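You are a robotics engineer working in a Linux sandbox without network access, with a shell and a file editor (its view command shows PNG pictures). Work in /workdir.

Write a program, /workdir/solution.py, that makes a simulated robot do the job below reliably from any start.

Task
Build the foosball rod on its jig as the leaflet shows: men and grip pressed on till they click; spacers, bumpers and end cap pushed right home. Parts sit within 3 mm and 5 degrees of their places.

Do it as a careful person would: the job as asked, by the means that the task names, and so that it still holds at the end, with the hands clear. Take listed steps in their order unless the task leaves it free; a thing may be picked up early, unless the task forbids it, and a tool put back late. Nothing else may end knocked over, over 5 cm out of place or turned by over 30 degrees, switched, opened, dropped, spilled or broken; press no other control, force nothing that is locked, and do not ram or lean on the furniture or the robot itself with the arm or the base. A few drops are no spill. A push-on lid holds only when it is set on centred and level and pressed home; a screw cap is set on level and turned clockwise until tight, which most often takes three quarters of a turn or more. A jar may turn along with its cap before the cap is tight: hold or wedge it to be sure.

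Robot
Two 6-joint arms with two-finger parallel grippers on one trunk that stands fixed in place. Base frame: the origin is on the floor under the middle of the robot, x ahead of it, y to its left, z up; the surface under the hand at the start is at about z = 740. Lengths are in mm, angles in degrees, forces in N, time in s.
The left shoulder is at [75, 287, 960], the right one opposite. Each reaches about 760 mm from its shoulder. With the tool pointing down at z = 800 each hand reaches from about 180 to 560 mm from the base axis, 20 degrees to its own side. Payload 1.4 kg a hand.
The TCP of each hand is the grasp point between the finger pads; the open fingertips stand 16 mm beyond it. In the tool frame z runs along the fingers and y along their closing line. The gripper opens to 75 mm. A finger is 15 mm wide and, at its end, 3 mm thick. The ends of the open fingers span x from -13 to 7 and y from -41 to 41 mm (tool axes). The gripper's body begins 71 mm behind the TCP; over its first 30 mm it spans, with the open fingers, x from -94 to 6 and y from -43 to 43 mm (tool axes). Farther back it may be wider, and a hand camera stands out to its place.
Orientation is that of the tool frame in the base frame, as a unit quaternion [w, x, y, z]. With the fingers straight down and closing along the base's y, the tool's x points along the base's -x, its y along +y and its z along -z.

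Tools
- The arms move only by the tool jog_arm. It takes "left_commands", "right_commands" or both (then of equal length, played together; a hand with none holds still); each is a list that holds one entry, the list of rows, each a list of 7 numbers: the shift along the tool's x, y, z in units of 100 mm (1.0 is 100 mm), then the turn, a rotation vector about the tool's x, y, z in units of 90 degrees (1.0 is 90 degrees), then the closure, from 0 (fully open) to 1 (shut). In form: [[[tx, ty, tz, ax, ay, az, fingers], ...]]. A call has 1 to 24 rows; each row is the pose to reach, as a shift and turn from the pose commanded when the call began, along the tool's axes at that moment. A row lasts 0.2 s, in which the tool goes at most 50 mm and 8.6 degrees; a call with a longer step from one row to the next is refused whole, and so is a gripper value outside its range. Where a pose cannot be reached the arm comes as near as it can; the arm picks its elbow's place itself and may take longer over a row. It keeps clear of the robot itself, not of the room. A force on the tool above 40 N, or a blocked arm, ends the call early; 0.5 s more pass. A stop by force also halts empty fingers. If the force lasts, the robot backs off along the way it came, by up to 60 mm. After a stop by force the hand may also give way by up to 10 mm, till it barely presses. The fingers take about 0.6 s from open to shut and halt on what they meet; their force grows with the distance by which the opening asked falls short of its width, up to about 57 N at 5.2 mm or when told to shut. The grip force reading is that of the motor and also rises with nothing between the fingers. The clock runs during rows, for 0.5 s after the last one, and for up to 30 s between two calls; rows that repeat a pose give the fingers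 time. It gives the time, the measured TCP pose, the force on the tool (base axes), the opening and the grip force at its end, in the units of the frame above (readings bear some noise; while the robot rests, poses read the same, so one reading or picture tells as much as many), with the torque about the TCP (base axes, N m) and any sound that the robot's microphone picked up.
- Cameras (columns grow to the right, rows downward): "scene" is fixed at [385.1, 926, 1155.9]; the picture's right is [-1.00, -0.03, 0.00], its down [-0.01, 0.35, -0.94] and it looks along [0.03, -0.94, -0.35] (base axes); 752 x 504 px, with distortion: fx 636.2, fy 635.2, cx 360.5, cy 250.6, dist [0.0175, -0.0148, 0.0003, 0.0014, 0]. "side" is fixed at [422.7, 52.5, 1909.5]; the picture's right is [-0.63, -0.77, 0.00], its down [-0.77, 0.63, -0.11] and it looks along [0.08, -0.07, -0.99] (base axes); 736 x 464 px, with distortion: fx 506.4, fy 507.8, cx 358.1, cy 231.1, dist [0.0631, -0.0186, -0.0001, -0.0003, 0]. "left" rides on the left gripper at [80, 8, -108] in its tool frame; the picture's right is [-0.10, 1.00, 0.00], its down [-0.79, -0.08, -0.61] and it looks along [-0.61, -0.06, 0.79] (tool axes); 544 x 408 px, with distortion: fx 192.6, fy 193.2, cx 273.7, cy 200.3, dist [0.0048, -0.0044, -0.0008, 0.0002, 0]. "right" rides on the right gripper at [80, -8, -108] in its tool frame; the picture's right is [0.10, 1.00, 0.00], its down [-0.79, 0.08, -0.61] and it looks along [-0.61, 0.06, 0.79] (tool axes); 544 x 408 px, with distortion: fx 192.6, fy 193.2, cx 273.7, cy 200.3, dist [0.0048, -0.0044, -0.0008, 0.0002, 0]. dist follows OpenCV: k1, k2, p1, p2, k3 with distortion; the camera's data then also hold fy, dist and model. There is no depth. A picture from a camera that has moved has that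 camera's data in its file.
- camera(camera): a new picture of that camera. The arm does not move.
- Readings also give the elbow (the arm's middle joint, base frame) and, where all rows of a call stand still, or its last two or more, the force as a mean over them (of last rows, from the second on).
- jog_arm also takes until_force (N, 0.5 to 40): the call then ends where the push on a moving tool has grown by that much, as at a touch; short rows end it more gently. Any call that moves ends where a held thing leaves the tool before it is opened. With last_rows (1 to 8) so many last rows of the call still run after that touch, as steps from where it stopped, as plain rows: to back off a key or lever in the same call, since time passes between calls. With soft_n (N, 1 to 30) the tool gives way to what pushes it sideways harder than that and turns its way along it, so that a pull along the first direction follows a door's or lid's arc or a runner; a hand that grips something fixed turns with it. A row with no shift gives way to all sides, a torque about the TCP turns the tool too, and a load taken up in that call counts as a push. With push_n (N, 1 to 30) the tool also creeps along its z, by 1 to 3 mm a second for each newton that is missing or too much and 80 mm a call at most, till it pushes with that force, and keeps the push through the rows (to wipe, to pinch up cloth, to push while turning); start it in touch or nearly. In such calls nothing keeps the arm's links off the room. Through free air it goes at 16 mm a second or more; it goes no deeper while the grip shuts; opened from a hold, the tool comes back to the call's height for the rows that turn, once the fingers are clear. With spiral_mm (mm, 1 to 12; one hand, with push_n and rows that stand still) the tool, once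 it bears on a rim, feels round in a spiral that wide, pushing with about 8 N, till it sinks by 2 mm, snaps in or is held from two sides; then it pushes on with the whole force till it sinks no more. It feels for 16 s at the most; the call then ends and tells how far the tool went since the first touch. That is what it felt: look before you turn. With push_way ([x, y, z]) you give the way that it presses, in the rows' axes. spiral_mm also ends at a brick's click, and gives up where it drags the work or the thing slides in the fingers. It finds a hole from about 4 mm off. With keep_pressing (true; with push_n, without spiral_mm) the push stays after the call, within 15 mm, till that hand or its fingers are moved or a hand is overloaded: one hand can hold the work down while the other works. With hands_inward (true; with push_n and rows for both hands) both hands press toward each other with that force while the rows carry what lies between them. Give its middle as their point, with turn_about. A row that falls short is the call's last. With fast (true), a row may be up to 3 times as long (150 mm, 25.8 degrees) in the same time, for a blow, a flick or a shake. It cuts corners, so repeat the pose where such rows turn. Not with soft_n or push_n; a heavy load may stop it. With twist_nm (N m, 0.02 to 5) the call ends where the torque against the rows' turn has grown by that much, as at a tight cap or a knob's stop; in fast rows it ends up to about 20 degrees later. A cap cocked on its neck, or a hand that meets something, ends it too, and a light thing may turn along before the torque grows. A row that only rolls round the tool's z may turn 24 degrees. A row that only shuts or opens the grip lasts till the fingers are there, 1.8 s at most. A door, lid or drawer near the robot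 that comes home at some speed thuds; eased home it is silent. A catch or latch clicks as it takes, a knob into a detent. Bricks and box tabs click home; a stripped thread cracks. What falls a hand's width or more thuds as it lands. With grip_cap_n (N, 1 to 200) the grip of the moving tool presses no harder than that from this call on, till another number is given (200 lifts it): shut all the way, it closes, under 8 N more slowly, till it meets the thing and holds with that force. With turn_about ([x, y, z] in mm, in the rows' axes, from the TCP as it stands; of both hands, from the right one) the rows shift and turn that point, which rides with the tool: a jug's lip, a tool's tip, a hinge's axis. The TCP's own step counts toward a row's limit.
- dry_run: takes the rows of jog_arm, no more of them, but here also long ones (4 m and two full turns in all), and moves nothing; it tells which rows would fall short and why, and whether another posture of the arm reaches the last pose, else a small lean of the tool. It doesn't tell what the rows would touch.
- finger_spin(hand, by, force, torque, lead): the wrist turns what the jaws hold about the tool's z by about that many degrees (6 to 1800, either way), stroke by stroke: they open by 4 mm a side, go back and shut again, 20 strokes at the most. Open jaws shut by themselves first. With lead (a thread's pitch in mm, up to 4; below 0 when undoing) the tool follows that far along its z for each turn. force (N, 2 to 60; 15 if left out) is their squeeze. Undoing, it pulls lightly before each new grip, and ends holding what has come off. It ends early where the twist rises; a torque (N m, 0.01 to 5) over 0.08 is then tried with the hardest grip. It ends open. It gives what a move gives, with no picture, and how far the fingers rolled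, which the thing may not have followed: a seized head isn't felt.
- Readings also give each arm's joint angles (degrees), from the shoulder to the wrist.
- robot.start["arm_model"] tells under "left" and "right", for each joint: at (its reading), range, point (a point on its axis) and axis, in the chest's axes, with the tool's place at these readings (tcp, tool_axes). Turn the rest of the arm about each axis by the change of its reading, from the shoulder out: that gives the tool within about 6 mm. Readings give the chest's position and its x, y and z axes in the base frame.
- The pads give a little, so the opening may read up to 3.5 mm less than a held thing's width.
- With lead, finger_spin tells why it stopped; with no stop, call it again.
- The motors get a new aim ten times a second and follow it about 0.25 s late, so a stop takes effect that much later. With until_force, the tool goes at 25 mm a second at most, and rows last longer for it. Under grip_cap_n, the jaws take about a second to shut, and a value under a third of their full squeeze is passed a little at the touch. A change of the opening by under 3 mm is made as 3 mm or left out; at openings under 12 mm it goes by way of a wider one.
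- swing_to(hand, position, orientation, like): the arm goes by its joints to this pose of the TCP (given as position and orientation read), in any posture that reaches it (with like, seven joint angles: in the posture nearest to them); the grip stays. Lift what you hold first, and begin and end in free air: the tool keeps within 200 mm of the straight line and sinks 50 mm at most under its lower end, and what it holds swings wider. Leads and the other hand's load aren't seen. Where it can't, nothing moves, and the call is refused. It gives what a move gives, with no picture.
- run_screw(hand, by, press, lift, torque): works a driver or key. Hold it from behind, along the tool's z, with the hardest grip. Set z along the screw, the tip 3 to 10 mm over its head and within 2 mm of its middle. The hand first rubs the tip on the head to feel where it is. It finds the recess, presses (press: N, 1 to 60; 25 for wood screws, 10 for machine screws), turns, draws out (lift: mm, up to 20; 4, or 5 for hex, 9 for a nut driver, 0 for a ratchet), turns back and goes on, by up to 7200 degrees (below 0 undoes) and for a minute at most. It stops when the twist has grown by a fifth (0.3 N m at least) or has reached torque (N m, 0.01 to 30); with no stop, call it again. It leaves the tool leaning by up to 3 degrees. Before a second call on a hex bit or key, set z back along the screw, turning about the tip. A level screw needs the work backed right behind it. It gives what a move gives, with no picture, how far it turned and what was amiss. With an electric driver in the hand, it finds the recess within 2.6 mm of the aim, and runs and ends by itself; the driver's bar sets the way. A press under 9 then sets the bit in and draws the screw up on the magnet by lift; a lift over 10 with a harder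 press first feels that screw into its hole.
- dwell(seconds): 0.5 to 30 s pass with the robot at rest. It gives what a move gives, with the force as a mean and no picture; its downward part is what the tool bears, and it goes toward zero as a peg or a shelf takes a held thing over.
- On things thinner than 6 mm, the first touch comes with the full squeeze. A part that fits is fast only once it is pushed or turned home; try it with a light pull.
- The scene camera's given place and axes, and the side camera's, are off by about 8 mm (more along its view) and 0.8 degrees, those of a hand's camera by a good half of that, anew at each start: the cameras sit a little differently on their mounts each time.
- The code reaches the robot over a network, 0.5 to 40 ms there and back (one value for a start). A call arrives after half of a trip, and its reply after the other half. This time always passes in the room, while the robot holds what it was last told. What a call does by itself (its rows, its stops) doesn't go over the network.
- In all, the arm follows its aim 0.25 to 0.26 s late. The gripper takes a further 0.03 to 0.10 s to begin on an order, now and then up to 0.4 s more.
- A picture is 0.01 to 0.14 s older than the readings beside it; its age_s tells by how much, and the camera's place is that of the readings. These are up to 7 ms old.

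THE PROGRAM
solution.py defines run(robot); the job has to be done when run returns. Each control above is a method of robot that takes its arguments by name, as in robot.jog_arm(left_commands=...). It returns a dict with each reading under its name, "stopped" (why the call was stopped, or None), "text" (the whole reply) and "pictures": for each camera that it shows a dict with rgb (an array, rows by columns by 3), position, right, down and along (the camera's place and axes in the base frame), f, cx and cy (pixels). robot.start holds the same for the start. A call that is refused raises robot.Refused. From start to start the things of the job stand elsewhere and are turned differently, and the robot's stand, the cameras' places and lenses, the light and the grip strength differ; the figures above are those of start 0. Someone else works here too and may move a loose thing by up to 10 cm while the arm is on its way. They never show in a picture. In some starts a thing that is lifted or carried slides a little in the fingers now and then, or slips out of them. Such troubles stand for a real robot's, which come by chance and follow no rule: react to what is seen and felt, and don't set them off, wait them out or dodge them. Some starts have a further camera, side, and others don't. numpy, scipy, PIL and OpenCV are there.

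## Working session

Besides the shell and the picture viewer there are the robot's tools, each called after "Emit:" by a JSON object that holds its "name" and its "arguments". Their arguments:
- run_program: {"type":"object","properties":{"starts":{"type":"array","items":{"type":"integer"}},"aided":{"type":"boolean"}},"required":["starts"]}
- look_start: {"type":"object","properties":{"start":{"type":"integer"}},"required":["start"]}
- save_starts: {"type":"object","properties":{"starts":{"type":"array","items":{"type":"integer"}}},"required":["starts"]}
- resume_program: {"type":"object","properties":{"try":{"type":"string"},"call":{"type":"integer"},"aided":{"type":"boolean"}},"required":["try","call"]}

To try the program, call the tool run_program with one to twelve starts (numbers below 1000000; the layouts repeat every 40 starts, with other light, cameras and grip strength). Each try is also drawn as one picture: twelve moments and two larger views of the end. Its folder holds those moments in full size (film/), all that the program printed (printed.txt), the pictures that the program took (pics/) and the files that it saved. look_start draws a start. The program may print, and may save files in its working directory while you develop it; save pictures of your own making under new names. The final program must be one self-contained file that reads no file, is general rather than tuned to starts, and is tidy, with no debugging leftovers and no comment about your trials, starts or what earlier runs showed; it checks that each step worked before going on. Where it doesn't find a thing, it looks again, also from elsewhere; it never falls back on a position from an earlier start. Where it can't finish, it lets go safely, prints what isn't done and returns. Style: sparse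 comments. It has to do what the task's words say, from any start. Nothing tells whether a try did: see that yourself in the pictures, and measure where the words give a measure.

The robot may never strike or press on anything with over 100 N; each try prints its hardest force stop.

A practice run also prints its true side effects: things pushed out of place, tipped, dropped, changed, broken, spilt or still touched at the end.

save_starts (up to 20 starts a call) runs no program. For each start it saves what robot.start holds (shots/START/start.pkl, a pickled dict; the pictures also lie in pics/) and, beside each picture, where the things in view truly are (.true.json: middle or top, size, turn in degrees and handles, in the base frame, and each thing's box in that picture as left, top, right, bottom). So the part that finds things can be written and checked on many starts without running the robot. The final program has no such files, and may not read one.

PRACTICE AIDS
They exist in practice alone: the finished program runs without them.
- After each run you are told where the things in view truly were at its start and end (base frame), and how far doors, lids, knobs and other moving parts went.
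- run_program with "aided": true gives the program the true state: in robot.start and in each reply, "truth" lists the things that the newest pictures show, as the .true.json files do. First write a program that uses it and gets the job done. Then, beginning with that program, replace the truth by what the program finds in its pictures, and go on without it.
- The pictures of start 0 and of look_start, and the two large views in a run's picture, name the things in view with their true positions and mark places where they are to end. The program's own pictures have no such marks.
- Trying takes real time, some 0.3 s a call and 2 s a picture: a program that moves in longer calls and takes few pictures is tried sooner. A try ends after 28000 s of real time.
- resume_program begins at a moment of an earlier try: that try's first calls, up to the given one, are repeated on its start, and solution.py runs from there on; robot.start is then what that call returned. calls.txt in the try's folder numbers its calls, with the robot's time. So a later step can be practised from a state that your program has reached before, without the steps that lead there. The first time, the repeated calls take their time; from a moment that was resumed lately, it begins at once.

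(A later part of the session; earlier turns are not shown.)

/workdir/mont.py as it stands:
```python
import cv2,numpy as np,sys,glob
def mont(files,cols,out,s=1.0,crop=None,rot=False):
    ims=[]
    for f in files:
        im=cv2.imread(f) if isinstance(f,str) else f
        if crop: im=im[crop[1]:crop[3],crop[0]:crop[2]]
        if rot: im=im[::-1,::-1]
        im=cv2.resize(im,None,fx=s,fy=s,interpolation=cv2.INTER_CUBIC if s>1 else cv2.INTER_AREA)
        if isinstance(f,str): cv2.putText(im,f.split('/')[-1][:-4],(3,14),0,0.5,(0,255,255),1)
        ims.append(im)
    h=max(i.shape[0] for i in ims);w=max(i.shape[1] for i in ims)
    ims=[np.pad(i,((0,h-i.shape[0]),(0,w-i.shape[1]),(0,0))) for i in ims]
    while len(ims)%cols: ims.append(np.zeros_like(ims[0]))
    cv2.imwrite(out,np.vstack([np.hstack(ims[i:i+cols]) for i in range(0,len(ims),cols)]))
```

```bash
cd /workdir; cat src/g_job.py
```

```text
# ---------------------------------------------------------------- the job

SEATS = pose(np.c_[0 * NESTS, NESTS, 0 * NESTS + AXIS])


class Job:
    def __init__(self, robot):
        self.robot, self.arms = robot, [Arm(robot, name) for name in SIDE]
        self.things, self.rod = [], Thing("rod", ROD_REST)

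    # -------- seeing

    def bodies(self, but=()):
        held = [arm.held for arm in self.arms]
        return [(JIG, np.eye(4)), *(t.body for t in [self.rod, *self.things] if t not in but and t not in held)]

    def relief(self, *but):
        return Relief(self.bodies(but))

    def look(self, arm, slack=None):
        """Takes a picture, and from it how the held thing sits and where the hand is."""
        view = arm.view()
        if arm.held and arm.held is not self.rod:
            view.pose, view.hand = arm.mount, hand_bodies(np.eye(4), arm.width)
            fit = best_fit([view], [(arm.held.shape, arm.in_hand)], np.array([0, 0, 9.0]), slack if slack is not None else spread((1.5, 0.5, 1.5), (1, 3, 1)))
            print(f"    in hand {fit.score:.2f} {fit.count} {fit.x.round(1)}")  #D
            arm.sure = fit.score
            if fit.score > 0.3:
                arm.in_hand = fit.move @ arm.in_hand
        loose = [t for t in self.things if not t.fitted]
        fit = arm.locate(view, arm.q, arm.width, self.bodies(loose), [t.body for t in loose if t is not arm.held])
        print(f"    look {arm.name} {fit.score:.2f} {fit.count} {fit.x.round(1)} sd {np.sqrt(np.diag(fit.cov))[:3].round(2)}")  #D
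        if arm.held:
            arm.held.pose = arm.tool @ arm.in_hand
        return view

    def survey(self):
        """Finds the jig, how each arm errs, and the loose parts."""
        jig = find_jig(View(self.robot.start["pictures"]["scene"]))[0]
        print("jig", place(jig).round())  #D
        views = []
        for arm in self.arms:
            arm.base = inv(jig)
            arm.stay()
        for arm in self.arms:
            shots = []
            for y, opening in ((110, 75), (290, 30), (440, 55)):
                self.travel(arm, viewpoint(arm, np.array([-105, y * arm.s, 0]), 320, self.relief()), opening)
                shots.append((arm.view(), arm.q, arm.width))
                arm.find_fingers(shots[-1][0], arm.width)
            print("mount", gap(arm.mount, arm.told_mount).round(1))  #D
            for shot in shots + shots[:1]:
                fit = arm.locate(*shot, self.bodies(), [])
                print(f"    survey {arm.name} {fit.score:.2f} {fit.count} {fit.x.round(1)}")  #D
            views += [shot[0] for shot in shots]
            arm.stay()
        self.things = find_shells(views, self.bodies())
        self.things += find_tubes(["grip", "cap"] + ["spacer", "bumper"] * 2, views, self.bodies())
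        return views

    def refind(self, thing, view):
        fit = best_fit([view], [thing.body], carry(thing.pose, thing.shape.hull.mean(0)), spread((3, 3, 0.7), (1, 1, 3)), self.bodies([thing]))
        print(f"    refind {fit.score:.2f} {fit.count} {fit.x.round(1)}")  #D
        if fit.score < 0.4:
            raise Trouble("not where it was")
        thing.pose = fit.move @ thing.pose

    # -------- moving

    def park(self, arm):
        home = arm.base @ pose([270, 390 * arm.s, 960], DOWN)
        if norm(place(home) - place(arm.goal)) > 30:
            arm.trim = np.zeros(6)
            arm.follow(route(arm, home, self.relief()))

    def travel(self, arm, M, opening=None):
        for other in self.arms:
            if other is not arm and arm.s * (M[1, 3] - other.goal[1, 3]) < 330:
                self.park(other)
        path = route(arm, M, self.relief())
        if opening is not None:
            arm.opening = opening
        arm.trim = np.zeros(6)
        if arm.follow(path)["stopped"]:
            raise Trouble("stopped on the way")
        print("    travel", gap(arm.tool, M).round(1))  #D
        # A miss in free air tells how far the robot's commanded pose has strayed from the one kept here.
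        share = 1 if norm(gap(arm.tool, M) * [1, 1, 1, 3, 3, 3]) > 9 else 0.3
        arm.aim = links(joints(arm.aim, arm.s)[0] + (arm.q - arm.asked) * share, arm.s)[-1]

    def pick(self, arm, thing, grasp, opening):
        tool = thing.pose @ grasp
        self.travel(arm, shifted(tool @ pose([0, 0, -25]), EZ * 35), opening)
        self.refind(thing, self.look(arm))
        tool = thing.pose @ grasp
        arm.slide(shifted(tool, EZ * 18), 20)
        self.refind(thing, self.look(arm))
        tool = thing.pose @ grasp
        settle({arm: shifted(tool, EZ * 18)}, (1.2, 1.2, 4), 2)
        arm.slide(tool, 6)
        settle({arm: tool}, (1.5, 2, 1.5), 2)
        reply = arm.grip(0)
        print("    gripped", arm.width, reply[arm.name + "_gripper_force"], gap(arm.tool, tool).round(1))  #D
        if arm.width < 10:
            raise Trouble("grip is empty")
        arm.held, arm.in_hand = thing, inv(arm.tool) @ thing.pose
        arm.trim = np.zeros(6)
        arm.slide(shifted(tool, EZ * 30))
        self.look(arm, spread((2, 2, 2), (2, 4, 2 + abs(angle(*np.abs(grasp[1::-1, 1]))) * 0.6)))

    def let_go(self, arm, opening):
        thing = arm.held
        thing.pose = arm.tool @ arm.in_hand
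        arm.stay()
        arm.follow([arm.goal])
        arm.grip(opening)
        arm.held = None
        arm.follow([*arm.way(shifted(arm.goal, EZ * 20), 7)[:-1], *[shifted(arm.goal @ pose([0, 0, -15]), EZ * 35)] * 2])
        return thing

    def put_down(self, arm, spot):
        self.travel(arm, shifted(spot @ inv(arm.in_hand), EZ * 20))
        self.look(arm)
        arm.slide(shifted(spot @ inv(arm.in_hand), -EZ * 4), 6)
        thing = self.let_go(arm, arm.width + 12)
        self.refind(thing, self.look(arm))

    # -------- shells

    def seat_costs(self, kind, arm, grasps, seats):
        """The cost of fitting a shell in each seat with each grasp."""
        return access(arm, seats[:, None] @ grasps, Relief([]), 38)

    def staging(self, arm, thing, grasps, seats):
        """The best of these grasps and the best place on the table, for taking the shell anew and fitting it."""
        relief, final = self.relief(thing), GRASPS[thing.kind].final & (GRASPS[thing.kind].openings > 40)
        x, y, yaw = grid((-150, -135, -120, -80, -30), np.arange(-440, 441, 20), (0, -20, 20, -45, 45, -75, 75)).T
        spots = pose(np.c_[x, y, 0 * x + 14 * (thing.kind == "plain")], rz(yaw))
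        feet = carry(spots, np.r_[thing.shape.hull[::3], thing.shape.middles])
        free = (relief.clearance(feet * [1, 1, 0], 8) > -0.5) & (feet[..., 0].min(1) > -222)
        spots, yaw, tools = spots[free], yaw[free], GRASPS[thing.kind].tools[final]
        onward = np.min([(access(a, spots[:, None] @ tools, relief, 44) + self.seat_costs(thing.kind, a, tools, seats).min(0)).min(1)
                         for a in self.arms], 0) + np.abs(yaw) / 200 + norm(place(spots) - place(thing.pose), axis=1) / 2000
        spots, onward = spots[np.argsort(onward)[:200]], np.sort(onward)[:200]
        return spots, access(arm, spots[:, None] @ grasps, relief, 44) + np.minimum(onward, 6)[:, None]

    def next_shell(self, kind, free):
        """Picks the shell, hand and grasp that cost least on the way to one of the free seats."""
        G, seats, options = GRASPS[kind], SEATS[free], []
        shells = [t for t in self.things if t.kind == kind and not t.fitted]
        picks = {(t, arm): access(arm, t.pose @ G.tools, self.relief(t), G.openings) + G.costs for t in shells for arm in self.arms}
        fits = {arm: np.where(G.final, self.seat_costs(kind, arm, G.tools, seats), np.inf) for arm in self.arms}
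        table = np.array([np.min([(picks[t, arm] + fits[arm]).min(1) for arm in self.arms], 0) for t in shells])
        rows, columns = linear_sum_assignment(np.minimum(table, 4))
        k = table[rows, columns].argmin()
        if table[rows[k], columns[k]] < 4:
            thing, j = shells[rows[k]], columns[k]
            arm = min(self.arms, key=lambda a: (picks[thing, a] + fits[a][j]).min())
            return thing, arm, (picks[thing, arm] + fits[arm][j]).argmin(), free[j]
        thing = min(shells, key=lambda t: min(picks[t, arm].min() for arm in self.arms))
        for arm in self.arms:
            best = np.argsort(picks[thing, arm])[:16]
            best = best[np.isfinite(picks[thing, arm][best])]
            if len(best):
                cost = self.staging(arm, thing, G.tools[best], seats)[1].min(0) + picks[thing, arm][best]
                options.append((cost.min(), thing, arm, best[cost.argmin()], None))
        if not options:
            raise Trouble(f"a {kind} shell is out of reach")
        return min(options, key=lambda o: o[0])[1:]

    def fit_shells(self, kind):
        free = list(range(5))
        while free:
            checkpoint(self, locals())  #D
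            thing, arm, k, j = self.next_shell(kind, free)
            G = GRASPS[kind]
            print(f"{kind} at {place(thing.pose)[:2].round()} {angle(*thing.pose[:2, 0]):.0f} {arm.name} grasp {k} -> {j}")  #D
            self.pick(arm, thing, G.tools[k], G.openings[k])
            if j is None:
                spots, cost = self.staging(arm, thing, inv(arm.in_hand)[None], SEATS[free])
                print("    stage at", place(spots[cost.argmin()]), angle(*spots[cost.argmin()][:2, 0]), cost.min())  #D
                self.put_down(arm, spots[cost.argmin()])
            else:
                self.seat_shell(arm, SEATS[j])
                free.remove(j)

    def seat_shell(self, arm, seat):
        thing = arm.held
        self.travel(arm, shifted(seat @ inv(arm.in_hand), EZ * 22))
        self.look(arm)
        over = shifted(seat, EZ * (7 if thing.kind == "plain" else 9))
        arm.slide(over @ inv(arm.in_hand), 6)
        for _ in range(3):
            settle({arm: over @ inv(arm.in_hand)}, (0.6, 0.6, 2.5), 4)
            self.look(arm)
            miss = gap(thing.pose, over)
            print("    over", miss.round(1))  #D
            if norm(miss[:2]) < 0.8:
                break
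        tool = seat @ inv(arm.in_hand)
        arm.follow(arm.way(tool, 2.5) + [tool] * 2, np.outer(np.r_[np.zeros(len(arm.way(tool, 2.5))), 2, 3], -EZ))
        print("    down", gap(arm.tool @ arm.in_hand, seat).round(1), arm.force.round(1))  #D
        self.look(arm)
        print("    seen", gap(thing.pose, seat).round(1))  #D
        if thing.kind == "striped":
            for f in (6, 10, 14, 18, 22, 26, 30):
                reply = arm.follow([tool] * 2, -EZ * f)
                print("    press", f, gap(arm.tool @ arm.in_hand, seat).round(1), arm.force.round(1))  #D
                if "click" in reply["text"]:
                    print(reply["text"], reply.keys())  #D
                    break
            arm.follow([tool] * 2)
            self.look(arm)
            print("    seen", gap(thing.pose, seat).round(1))  #D
        self.let_go(arm, 38)
        thing.fitted = True
        self.refind(thing, self.look(arm))
        print("    left at", gap(thing.pose, seat).round(1))  #D

    # -------- the rod

    def rod_grasp(self, arm, seat):
        y, lean, tilt, side = grid(np.r_[180, 330:450:20], np.arange(0, 76, 5), (-30, -15, 0, 15), (1, -1)).T
        grasps = pose(np.outer(y * arm.s, EY), ry(-lean) @ rz(90 * arm.s * side) @ DOWN @ ry(tilt)) @ pose([0, 0, -3])
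        relief = self.relief(self.rod)
        cost = sum(access(arm, M @ grasps, relief, 34) for M in (self.rod.pose, seat))
        cost += (lean + np.abs(tilt)) / 60 + 0.4 * (y > 180) + 0.3 * (side < 0)
        print("rod grasp", arm.name, [v[cost.argmin()] for v in (y, lean, tilt, side, cost)])  #D
        if not np.isfinite(cost.min()):
            raise Trouble("the rod is out of reach")
        return grasps[cost.argmin()]

    def look_at_rod(self, slack):
        views = [self.look(arm) for arm in self.arms]
        if self.arms[0].held:
            poses = [arm.tool @ arm.in_hand for arm in self.arms]
            ys = [inv(arm.in_hand)[1, 3] for arm in self.arms]
            a, b = (carry(M, EY * y) for M, y in zip(poses, ys))
            y, x = unit(a - b), unit(np.cross(a - b, poses[0][:3, 2] + poses[1][:3, 2]))
            self.rod.pose = pose((a + b - y * sum(ys)) / 2, np.c_[x, y, np.cross(x, y)])
        fit = Fit(views, [self.rod.body], place(self.rod.pose), slack, self.bodies([self.rod]))
        self.rod.pose = fit.move @ self.rod.pose
        print(f"    rod {fit.score:.2f} {fit.count} {fit.x.round(1)} at {gap(self.rod.pose, np.eye(4)).round(1)} sd {np.sqrt(np.diag(fit.cov)).round(2)}")  #D
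        for arm in self.arms:
            arm.in_hand = inv(arm.tool) @ self.rod.pose

    def fit_rod(self):
        checkpoint(self)  #D
        seat, slack = pose([0, 0, AXIS]), spread((1, 1.5, 1), (0.2, 3, 0.2))
        grasps = {arm: self.rod_grasp(arm, seat) for arm in self.arms}
        for arm, grasp in grasps.items():
            self.travel(arm, shifted(self.rod.pose @ grasp @ pose([0, 0, -25]), EZ * 25), 34)
        self.look_at_rod(slack)
        goals = {arm: self.rod.pose @ grasp for arm, grasp in grasps.items()}
        move({arm: M @ pose([0, 0, -22]) for arm, M in goals.items()})
        self.look_at_rod(slack)
        goals = {arm: self.rod.pose @ grasp for arm, grasp in grasps.items()}
        move(goals, 6)
        settle(goals, 1.2, 3)
        for arm in self.arms:
            arm.opening, arm.held, arm.in_hand = 0, self.rod, inv(arm.tool) @ self.rod.pose
        reply = play({arm: [joints(arm.aim, arm.s)[0]] for arm in self.arms})
        print("    gripped", [(a.width, a.force) for a in self.arms])  #D
        for arm in self.arms:
            arm.load = 2.5

        def holding(M):
            return {arm: pose(carry(M @ arm_inv, ORIGIN), (M @ arm_inv)) for arm, arm_inv in ((a, inv(a.in_hand)) for a in self.arms)}

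        up = shifted(self.rod.pose, EZ * 50)
        move(holding(up), 10)
        print("    lifted", [(gap(a.tool, a.goal).round(1), a.force) for a in self.arms])  #D
        move(holding(pose([0, 0, up[2, 3]])), 12)
        self.look_at_rod(slack)
        over = shifted(seat, EZ * 10)
        move(holding(over), 6)
        for _ in range(4):
            settle(holding(over), (0.7, 0.7, 2), 3)
            self.look_at_rod(slack)
            miss = gap(self.rod.pose, over)
            if norm(miss[:2]) < 0.8 and abs(miss[4]) < 3 and abs(miss[5]) < 0.2:
                break
        checkpoint(self)  #D
        move(holding(seat), 2.5)
        for arm in self.arms:
            arm.load = 0
        move(holding(seat), 2.5, -3 * EZ)
        print("    down", [(gap(a.tool, a.goal).round(1), a.force) for a in self.arms])  #D
        self.look_at_rod(slack)
        for arm in self.arms:
            arm.stay()
        move({arm: arm.goal for arm in self.arms})
        for arm in self.arms:
            arm.opening, arm.held = 34, None
        play({arm: [joints(arm.aim, arm.s)[0]] for arm in self.arms})
        move({arm: arm.goal @ pose([0, 0, -35]) for arm in self.arms}, 8)
        self.look_at_rod(slack)


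def run(robot):
    job = Job(robot)
    job.survey()
    job.fit_shells("plain")
    job.fit_rod()
    checkpoint(job, {})  #D
```

```bash
cd /workdir; cat dev/z_dev.py dev/x2.py dev/env2.py dev/v2.py; cat dev/u7.py
```

```text
# ---- dev only: recorder and checkpoints
import pickle as _pk, time as _time, os as _os, traceback as _tb
np.set_printoptions(precision=2, suppress=True, linewidth=200)
class Recorder:
    def __init__(self, robot):
        self._r, self.start, self.n, self.t = robot, robot.start, 0, 0
        self.Refused = robot.Refused
        self.f = open('log.pkl', 'wb'); _pk.dump(('start', {}, dict(robot.start)), self.f)
    def __getattr__(self, name):
        if name.startswith('_'): raise AttributeError(name)
        def call(**kw):
            self.n += 1
            r = getattr(self._r, name)(**kw)
            _pk.dump((name, kw, dict(r)), self.f); self.f.flush()
            self.t = r.get('time', self.t)
            for line in r['text'].split('\n'):
                if 'heard' in line: print('    HEARD', self.n, line[:120])
            if name == 'camera': print(f'    [pic {self.n}]', end='')
            return r
        return call
REC = None
class _P(_pk.Pickler):
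    def persistent_id(self, o):
        if isinstance(o, Recorder): return 'robot'
        if isinstance(o, Shape): return [k for k in SHAPES if SHAPES[k] is o][0]
        if isinstance(o, type) and o.__name__ in ('Job', 'Arm', 'Thing', 'View'): return 'C' + o.__name__
class _U(_pk.Unpickler):
    def persistent_load(self, k):
        return REC if k == 'robot' else globals()[k[1:]] if k[0] == 'C' else SHAPES[k]
def checkpoint(job, _=None):
    if REC is None: return
    print(f'== checkpoint {REC.n} t={REC.t} cpu={_time.process_time():.0f}')
    with open(f'cp{REC.n}.pkl', 'wb') as f: _P(f).dump(job)
def restore(path):
    job = _U(open(path, 'rb')).load()
    for a in job.arms:
        if not hasattr(a, 'asked'): a.asked, a.heading = a.solve(a.goal)[0], np.zeros(6)
    return job
_run = run
def run(robot):
    global REC
    REC = Recorder(robot)
    try:
        (globals().get('experiment') or _run)(REC)
    except Exception:
        print(_tb.format_exc()[-1500:])
    print(f'== end {REC.n} t={REC.t} cpu={_time.process_time():.0f}')
def tube_grasp(al,side,cx=2,cz=7):
    return rx(90*(1-side))@ry(-90+al)@pose([-cx,0,-cz])
def tube_seat(s,y,lean):
    # z inward, x up
    return pose([0,y*s,AXIS],ry(-lean)@pose(R=np.c_[EZ,np.cross(-s*EY,EZ),-s*EY]))
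def experiment(robot):
    job=restore('/workdir/runs/010_start24/cp370.pkl'); robot.n=370
    arm=job.arms[0]; job.park(job.arms[1])
    for kind,side in (('spacer',1),('bumper',-1),('cap',1)):
        thing=[t for t in job.things if t.kind==kind and t.pose[1,3]>0][0]; half=thing.shape.half
        thing.pose=tube_seat(1,0,0); thing.pose[:3,3]=[CRADLES[kind][0],CRADLES[kind][1]+8*(kind=='bumper'),CRADLES[kind][2]]
        G=tube_grasp(0,side)
        job.pick(arm,thing,G,40)
        leans=np.arange(0,60,5.); c=np.array([arm.strain(tube_seat(1,500,l)@G)+arm.strain(shifted(tube_seat(1,500,l)@G,EZ*40))+l/60 for l in leans]); lean=leans[c.argmin()]; print(kind,'lean',lean,c.min())
        S=lambda g: tube_seat(1,465+half+g,lean)
        R=(S(0)@G)[:3,:3]
        tool=lambda g: pose(place(S(g))-R@place(arm.in_hand),R)
        job.travel(arm,tool(22)); job.look(arm)
        arm.slide(tool(4),6)
        for _ in range(3):
            settle({arm:tool(4)},(0.7,1.5,0.7),3,place(arm.in_hand)); job.look(arm)
            miss=place(thing.pose)-place(S(4)); print('    before',miss,thing.pose[:3,2])
            if norm(miss[::2])<0.9: break
        checkpoint(job)
        t=np.arange(24); r=np.clip((t-6)/14,0,1)*(t<22)
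        for k in range(3):
            w=np.c_[cos(t*55)*r*(2+k),-np.minimum((t+1)*2+12*(k>0),12),sin(t*55)*r*(1.5+k)]
            arm.follow([tool(4)]*24,wobble=arm.inch(w,place(arm.in_hand))); at=carry(arm.tool,place(arm.in_hand))-place(S(0)); print('    search',k,at,arm.force)
            if at[1]<-4: break
        job.look(arm); print('    seen',place(thing.pose)-place(S(0)))
        if place(thing.pose)[1]>465+half-3: print('blocked'); return
        arm.stay()
        end={'spacer':-210,'bumper':-200,'cap':-24}[kind]
        for g in np.arange(-50,end,-50):
            arm.slide(tool(g),8); print('    on',g,gap(arm.tool,tool(g)).round(1),arm.force)
        arm.slide(tool(end),4); print('    on',end,gap(arm.tool,tool(end)).round(1),arm.force); job.look(arm); print('    seen',place(thing.pose))
        for f in (3,6,10,15)+(20,25)*(kind=='cap'):
            arm.follow([tool(end)]*2,-EY*f); print('    push',f,gap(arm.tool,tool(end)).round(1),arm.force)
        arm.follow([tool(end)]*2); job.look(arm); print('    seen',place(thing.pose))
        job.let_go(arm,40); thing.fitted=True; job.refind(thing,job.look(arm)); print('    left',place(thing.pose))
        checkpoint(job)
import glob as _g
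for _f in sorted(_g.glob('/workdir/src/[a-y]_*.py')):
    exec(compile(open(_f).read(),_f,'exec'))
import pickle,json,glob,time,sys,os
sys.path.insert(0,'/workdir')
from mont import mont
np.set_printoptions(precision=2,suppress=True,linewidth=170)
def overlay(view,bodies,others=(),s=2,crop=None,most=4000,spacing=1.5,gain=1):
    im=cv2.resize(np.ascontiguousarray(np.clip(view.rgb[...,::-1]*float(gain),0,255).astype(np.uint8)),None,fx=s,fy=s,interpolation=cv2.INTER_CUBIC)
    if bodies:
        e=Edges(view,bodies,others,spacing=spacing,most=most)
        for (u,v),sd in zip(e.uv,e.sides):
            x,y=int(round((u+.5)*s-.5)),int(round((v+.5)*s-.5))
            im[y:y+1+(s>2.5),x:x+1+(s>2.5)]=(255,255,0) if sd.max()<=1 else (0,255,0)
    if crop: im=im[int(crop[1]*s):int(crop[3]*s),int(crop[0]*s):int(crop[2]*s)]
    return im
def truth(start):
    out={}
    for f in glob.glob(f'/workdir/shots/{start%40}/pics/*.true.json'):
        for t in json.load(open(f))['things']: out[(t['name'],tuple(t['centre']))]=t
    return list(out.values())
def jig_truth(start):
    rod=[t for t in truth(start) if 'spare' in t['name']][0]['centre']
    return np.array([rod[0]-84,rod[1],740])
def shot(n): return pickle.load(open(f'/workdir/shots/{n}/start.pkl','rb'))
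def load_log(run):
    out=[]
    with open(glob.glob(f'/workdir/runs/{run}*/log.pkl')[0],'rb') as f:
        while True:
            try: out.append(pickle.load(f))
            except EOFError: return out
class Replay:
    """Feeds recorded replies; motion calls skip to the last motion before the next picture."""
    class Refused(Exception): pass
    def __init__(self,log,at=0): self.log,self.n,self.start=log,at,log[0][2]
    def camera(self,camera):
        self.n+=1
        while self.log[self.n][0]!='camera': self.n+=1
        return self.log[self.n][2]
    def jog_arm(self,**k):
        if self.log[self.n+1][0]!='camera': self.n+=1
        m=self.n
        while self.log[m][0]=='camera': m-=1
        return self.log[m][2]
def checkpoint(*a): pass
def tube_errors(things,n):
    out=[]
    for t in things:
        if t.kind in ('spacer','bumper','cap'):
            u=min((u for u in truth(n) if t.kind in u['name']),key=lambda u:norm(u['centre']-jig_truth(n)-place(t.pose)))
            out.append(f"{t.kind[0]}{(place(t.pose)+jig_truth(n)-u['centre']).round()} {np.degrees(np.arccos(abs(t.pose[2,2]))):.0f}/{min(u['tilt'],180-u['tilt'])}")
    return ' '.join(out)
import pickle as _pk
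class _U(_pk.Unpickler):
    def persistent_load(self, k): return None if k == 'robot' else globals()[k[1:]] if k[0] == 'C' else SHAPES[k]
    def find_class(self,m,n): return globals()[n] if n in ('Job','Arm','Thing','View','Relief') else super().find_class(m,n)
def restore(run,n): return _U(open(glob.glob(f'/workdir/runs/{run}*/cp{n}.pkl')[0],'rb')).load()
exec(open('/workdir/dev/env2.py').read())
class R: pass
def setup(n):
    r=R(); r.start=shot(n); o=jig_truth(n)
    job=Job(r)
    for a in job.arms: a.base=pose(-o); a.stay()
    for t in truth(n):
        c=np.array(t['centre'])-o
        if 'shell' in t['name']:
            k=t['name'].split()[0]; job.things.append(Thing(k,pose(c*[1,1,0],rz(t['yaw']+90))@pose([17.8,0,14*(k=='plain')])))
        elif 'spare' not in t['name']:
            k=[k for k in SHAPES if k in t['name']][0]
            job.things.append(Thing(k,pose(c,rz(t['yaw'])@rx(t['tilt']))))
    job.things.append(Thing('grip',pose([-121,-395,30.6],rx(90))))
    return job
def seat(job,kind):
    for t,S in zip([t for t in job.things if t.kind==kind],SEATS): t.pose=S; t.fitted=True
exec(open('/workdir/dev/env2.py').read())
import io,contextlib
for run_,n in (('008_start24',24),('008_start13',13)):
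    job=Job(Replay(load_log(run_))); t=time.time(); b=io.StringIO()
    with contextlib.redirect_stdout(b): views=job.survey()
    print('\n'.join(l for l in b.getvalue().split('\n') if 'shell' in l)); print(time.time()-t,len(job.things),tube_errors(job.things,n))
mont([overlay(v,[t.body for t in job.things],job.bodies()[:2],s=1.4,crop=(0,0,544,280)) for v in views],2,'/workdir/v/a.png')
def masks(v): return (np.dstack([colours(v)[m] for m in (BLACK,WHITE,RED)])*255).astype(np.uint8)
mont([x for v in (views[1],views[3],views[4]) for x in (v.rgb[:250,:,::-1].copy(),masks(v)[:250])],2,'/workdir/v/a.png',1.3)
```

View /workdir/runs/014_start24/film.png

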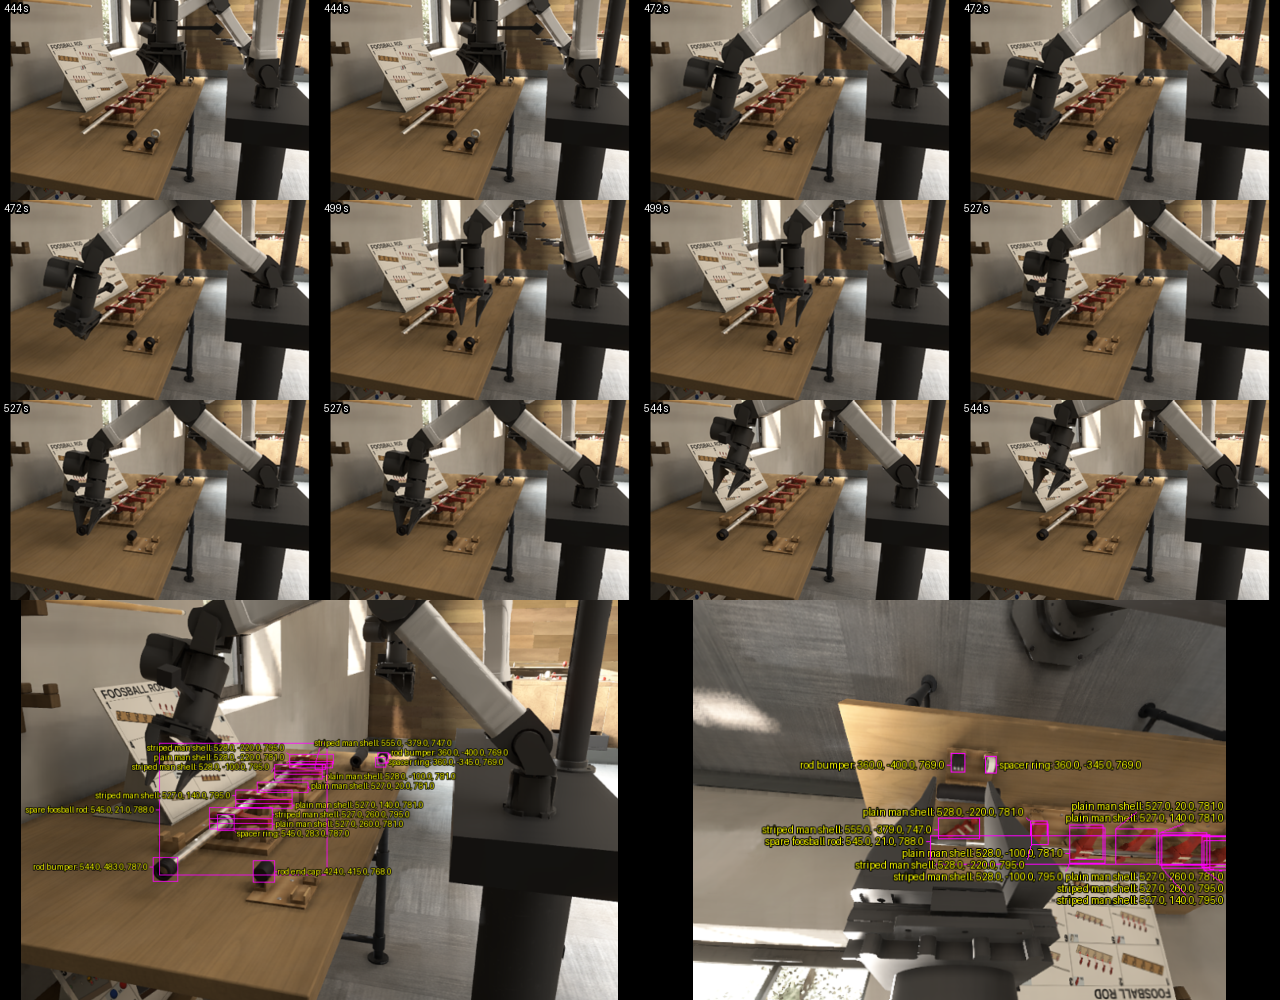

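```bash
cd /workdir; cat runs/014_start24/printed.txt | cut -c1-200 | tail -75; ls runs/014_start24 runs/014_start24/pics; cat mont.py
```

```text
    push 6 [ 0.1  1.9 -0.9  0.4 -0.4  0.4] [ 0.95  7.41 -0.38]
    push 10 [-0.  -0.1 -0.8  0.6 -0.3 -0.1] [ 1.03 10.31 -3.28]
    push 15 [-0.1 -2.2 -0.6  0.5 -0.4 -0.8] [ 1.1  15.51 -2.67]
    [pic 402]    in hand 0.17 105 [0.8 1.  0.2 0.1 0.5 0.8]
    look left 0.48 900 [-0.3 -0.3  0.3 -0.   0.  -0. ] sd [0.09 0.11 0.12]
    seen [ -0.18 264.59  45.37]
    [pic 406]    look left 0.51 900 [ 0.1 -0.3 -0.2  0.1  0.   0. ] sd [0.17 0.17 0.2 ]
    refind 0.74 30 [-0.1 -1.4  0.2  0.3 -0.1  0.3]
    left [ -0.27 263.16  45.55]
== checkpoint 406 t=491.1 cpu=3
    travel [ 1.6  0.3 -0.6  0.2 -0.1  0. ]
    [pic 409]    look left 0.50 619 [-0.6  0.4  0.2 -0.1  0.1  0.2] sd [0.29 0.31 0.43]
    refind 0.70 62 [-0.   0.5 -0.6 -1.3 -0.  -0.3]
    [pic 411]    look left 0.52 523 [-0.   1.   0.7 -0.1  0.1 -0. ] sd [0.21 0.24 0.41]
    refind 0.68 74 [-0.  -0.9 -0.6 -1.  -0.1 -0.1]
    settle 0 [[-0.3, 0.0, 2.8]]
    settle 0 [[1.0, 0.1, 1.0]]
    gripped 21.2 50.0 [ 0.2 -0.4 -1.3  0.9  0.   0.4]
    [pic 415]    in hand 0.39 44 [ 2.4  0.1 -0.7  0.1  4.8 -0. ]
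    look left 0.49 643 [-0.6 -1.8  1.9  0.   0.1 -0.1] sd [0.16 0.24 0.37]
bumper lean 5.0 0.8161688288325927
    travel [ 0.5  2.6 -0.5  0.2  0.1  0.1]
    [pic 417]    in hand 0.20 46 [-0.3 -0.5  0.4 -0.1 -0.1 -0.5]
    look left 0.59 312 [-0.  -0.3  0.2 -0.  -0.  -0. ] sd [0.28 0.48 0.56]
    settle 1 [[0.4, 0.1, 0.5]]
    [pic 420]    in hand 0.40 33 [-5.5  0.  -2.1 -0.   3.1 -0.1]
    look left 0.56 351 [ 0.1 -0.3  0.1  0.  -0.  -0. ] sd [0.23 0.43 0.53]
    before [-0.53 -6.25  1.49] [ 0.01 -0.99 -0.12]
    settle 1 [[0.1, -0.1, 0.6]]
    [pic 423]    in hand 0.41 34 [-0.4  0.1  0.3  0.   1.7  0. ]
    look left 0.56 345 [-1.1  1.3 -0.6 -0.   0.   0. ] sd [0.23 0.4  0.48]
    before [ 1.38 -2.28 -0.54] [ 0.01 -0.99 -0.15]
    settle 3 [[0.5, 0.1, 0.9]]
    [pic 427]    in hand 0.41 34 [0.  0.  0.2 0.  0.4 0. ]
    look left 0.57 338 [ 0.8 -0.3  0.2 -0.   0.1  0. ] sd [0.23 0.4  0.48]
    before [-0.85  0.   -1.54] [ 0.01 -0.99 -0.16]
== checkpoint 427 t=517.3 cpu=5
    search 0 [ 0.62 -6.77 -0.1 ] [-0.8 -0.3 -0.5]
    [pic 429]    in hand 0.47 36 [-0.1 -0.   0.6 -0.2  1.2  0.3]
    look left 0.56 350 [-0.1 -0.5 -0.1 -0.   0.   0. ] sd [0.23 0.39 0.47]
    seen [ 0.96 -6.39 -0.81]
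    on -50 [ 0.2 39.5  2.7  5.3 -1.8  2.7] [ 1.35  7.41 -1.49]
    on -100 [-2.5 75.7 13.7 11.8 -2.   6.1] [ 0.21 13.01 -1.67]
    on -150 [ -0.6 118.9  28.4  17.3  -3.5   9. ] [-0.65 23.3  -1.25]
  STOP stopped in row 9 (left hand): the arm was blocked; the commanded pose is now the measured one
    on -200 [ -1.2 177.3  35.3  24.1  -3.8  11.1] [-2.93  3.89 -2.79]
    [pic 434]    in hand 0.38 37 [ 2.1  0.6  2.9  0.3 -1.4 -0.3]
    look left 0.58 499 [-0.5 -2.9 -1.1 -0.2 -0.1 -0.2] sd [0.31 0.39 0.63]
    seen [ -0.41 459.92  80.46]
  STOP stopped in row 6 (left hand): the arm was blocked; the commanded pose is now the measured one
    push 3 [  2.4 179.3  58.2  25.8  -5.9  13. ] [-0.94  5.2  -2.09]
  STOP stopped in row 6 (left hand): the arm was blocked; the commanded pose is now the measured one
    push 6 [  5.4 177.7  66.5  26.8  -7.3  13. ] [-0.13  4.41 -2.69]
  STOP stopped in row 6 (left hand): the arm was blocked; the commanded pose is now the measured one
    push 10 [  9.3 176.5  74.7  26.4  -8.3  12.9] [-1.74  4.89 -2.59]
  STOP stopped in row 6 (left hand): the arm was blocked; the commanded pose is now the measured one
    push 15 [  6.1 174.6  87.7  26.3  -9.5  12.9] [ 1.37  4.01 -2.29]
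  STOP stopped in row 6 (left hand): the arm was blocked; the commanded pose is now the measured one
    [pic 440]    in hand 0.34 37 [-1.2  0.6  0.7  0.2 -1.1 -0.4]
    look left 0.61 413 [ 0.1 -0.7 -0.4 -0.1 -0.   0. ] sd [0.38 0.5  0.66]
    seen [  9.66 453.48 117.92]
    [pic 444]    look left 0.55 467 [-0.   1.9  0.5  0.1 -0.1  0.1] sd [0.45 0.51 0.48]
    refind 0.11 60 [-4.9  1.2 -0.  -0.   0.2 -2.9]
Traceback (most recent call last):
  File "solution.py", line 1399, in run
    (globals().get('experiment') or _run)(REC)
    ~~~~~~~~~~~~~~~~~~~~~~~~~~~~~~~~~~~~~^^^^^
  File "solution.py", line 1443, in experiment
    job.let_go(arm,40); thing.fitted=True; job.refind(thing,job.look(arm)); print('    left',place(thing.pose))
                                           ~~~~~~~~~~^^^^^^^^^^^^^^^^^^^^^
  File "solution.py", line 1113, in refind
    raise Trouble("not where it was")
<run_path>.Trouble: not where it was

== end 444 t=544.1 cpu=7
runs/014_start24:
calls.txt
cp388.pkl
cp406.pkl
cp427.pkl
film
film.png
log.pkl
pics
printed.txt
solution.py

runs/014_start24/pics:
417_right.json
417_right.png
420_left.json
420_left.png
422_left.json
422_left.png
428_left.json
428_left.png
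430_left.json
430_left.png
435_left.json
435_left.png
438_left.json
438_left.png
444_left.json
444_left.png
450_left.json
450_left.png
454_left.json
454_left.png
458_left.json
458_left.png
460_left.json
460_left.png
464_left.json
464_left.png
466_left.json
466_left.png
469_left.json
469_left.png
472_left.json
472_left.png
476_left.json
476_left.png
478_left.json
478_left.png
484_left.json
484_left.png
490_left.json
490_left.png
494_left.json
494_left.png
import cv2,numpy as np,sys,glob
def mont(files,cols,out,s=1.0,crop=None,rot=False):
    ims=[]
    for f in files:
        im=cv2.imread(f) if isinstance(f,str) else f
        if crop: im=im[crop[1]:crop[3],crop[0]:crop[2]]
        if rot: im=im[::-1,::-1]
        im=cv2.resize(im,None,fx=s,fy=s,interpolation=cv2.INTER_CUBIC if s>1 else cv2.INTER_AREA)
        if isinstance(f,str): cv2.putText(im,f.split('/')[-1][:-4],(3,14),0,0.5,(0,255,255),1)
        ims.append(im)
    h=max(i.shape[0] for i in ims);w=max(i.shape[1] for i in ims)
    ims=[np.pad(i,((0,h-i.shape[0]),(0,w-i.shape[1]),(0,0))) for i in ims]
    while len(ims)%cols: ims.append(np.zeros_like(ims[0]))
    cv2.imwrite(out,np.vstack([np.hstack(ims[i:i+cols]) for i in range(0,len(ims),cols)]))
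```

```bash
cd /workdir; ls v | head -50; ls pics | head
```

```text
a.png
b.png
p24.png
p28.png
```

```bash
cd /workdir; python3 -c "
from mont import mont
import glob
fs=['runs/014_start24/pics/%s_left.png'%k for k in (428,438,444,464,472,476)]
mont(fs,3,'v/a.png',1.6,crop=(130,60,420,330))
"; ls runs/00[345]_start28/pics | head -80
```

```text
runs/003_start28/pics:
000_left.json
000_left.png
000_right.json
000_right.png
000_scene.json
000_scene.png
000_side.json
000_side.png

runs/004_start28/pics:
000_left.json
000_left.png
000_right.json
000_right.png
000_scene.json
000_scene.png
000_side.json
000_side.png
003_left.json
003_left.png
005_right.json
005_right.png
007_right.json
007_right.png
010_right.json
010_right.png
012_right.json
012_right.png
014_right.json
014_right.png
016_right.json
016_right.png
018_right.json
018_right.png
020_right.json
020_right.png

runs/005_start28/pics:
000_left.json
000_left.png
000_right.json
000_right.png
000_scene.json
000_scene.png
000_side.json
000_side.png
004_right.json
004_right.png
006_right.json
006_right.png
009_right.json
009_right.png
011_right.json
011_right.png
013_right.json
013_right.png
015_right.json
015_right.png
017_right.json
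017_right.png
021_right.json
021_right.png
023_right.json
023_right.png
025_right.json
025_right.png
027_right.json
027_right.png
029_right.json
029_right.png
032_right.json
032_right.png
034_right.json
034_right.png
036_right.json
036_right.png
038_right.json
038_right.png
040_right.json
```

View /workdir/v/a.png

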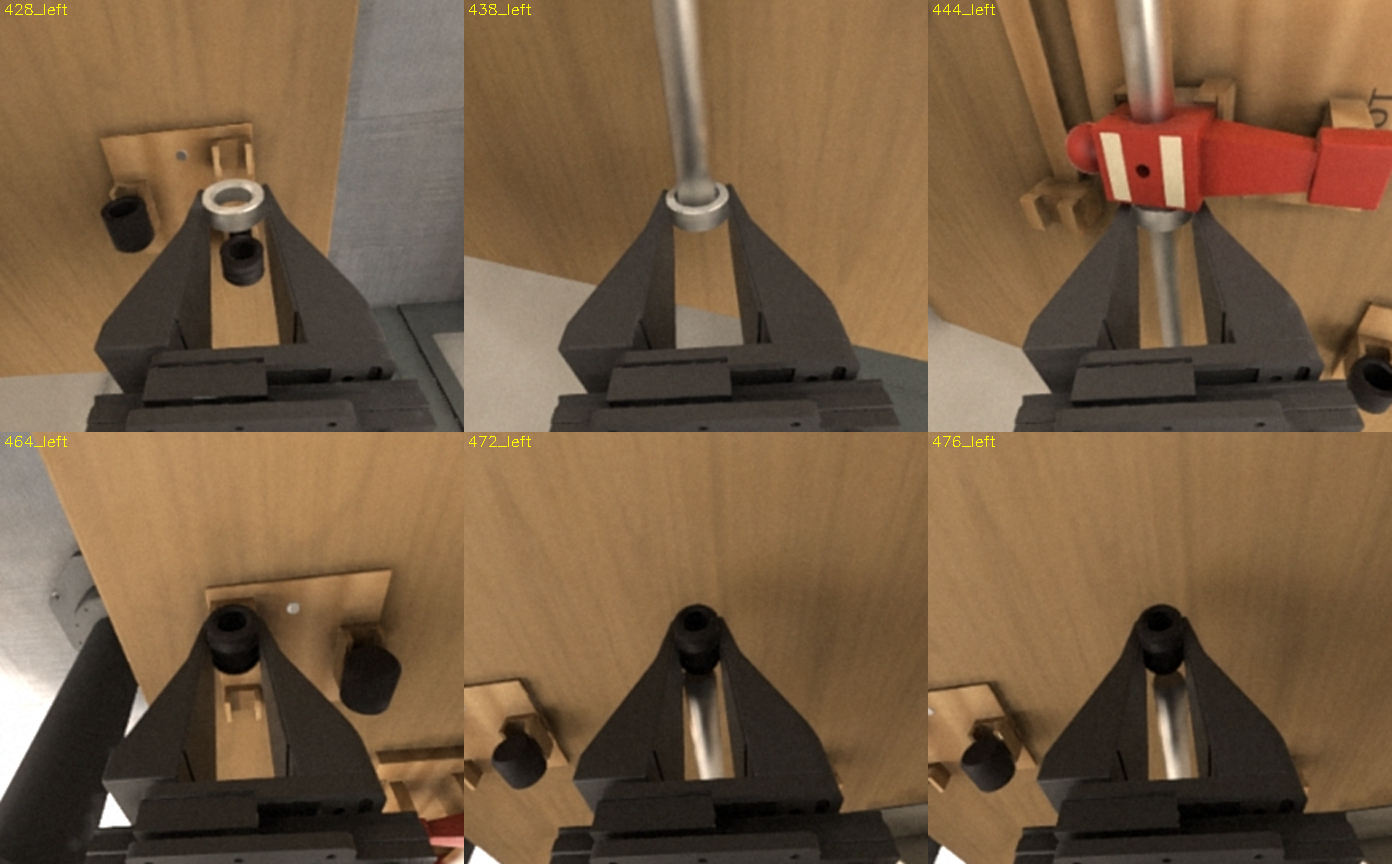

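```bash
cd /workdir; python3 -c "
import cv2,numpy as np
from mont import mont
def c(f,x,y,r=30,g=2.5):
    im=cv2.imread('runs/014_start24/pics/'+f+'.png')[y-r:y+r,x-r:x+r].astype(float)
    return cv2.resize((255*(im/255)**0.5).astype(np.uint8),None,fx=7,fy=7,interpolation=cv2.INTER_CUBIC)
mont([c('428_left',282,222),c('428_left',209,200),c('464_left',275,190),c('472_left',275,190),c('460_left',275,190),c('458_left',275,190)],3,'v/a.png')
"; cat runs/014_start24/calls.txt | tail -40 | cut -c1-150
```

```text
405 491.1 s jog_arm
406 491.1 s camera
407 496.8 s jog_arm
408 499.4 s jog_arm
409 499.4 s camera
410 501.1 s jog_arm
411 501.1 s camera
412 503.0 s jog_arm
413 504.0 s jog_arm
414 505.3 s jog_arm
415 505.3 s camera
416 509.8 s jog_arm
417 509.9 s camera
418 511.7 s jog_arm
419 512.4 s jog_arm
420 512.5 s camera
421 513.9 s jog_arm
422 514.7 s jog_arm
423 514.7 s camera
424 515.8 s jog_arm
425 516.5 s jog_arm
426 517.3 s jog_arm
427 517.3 s camera
428 523.0 s jog_arm
429 523.0 s camera
430 525.2 s jog_arm
431 527.4 s jog_arm
432 529.5 s jog_arm
433 531.8 s jog_arm
434 531.8 s camera
435 533.8 s jog_arm
436 535.5 s jog_arm
437 537.2 s jog_arm
438 538.8 s jog_arm
439 540.6 s jog_arm
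440 540.6 s camera
441 541.6 s jog_arm
442 542.5 s jog_arm
443 544.1 s jog_arm
444 544.1 s camera
```

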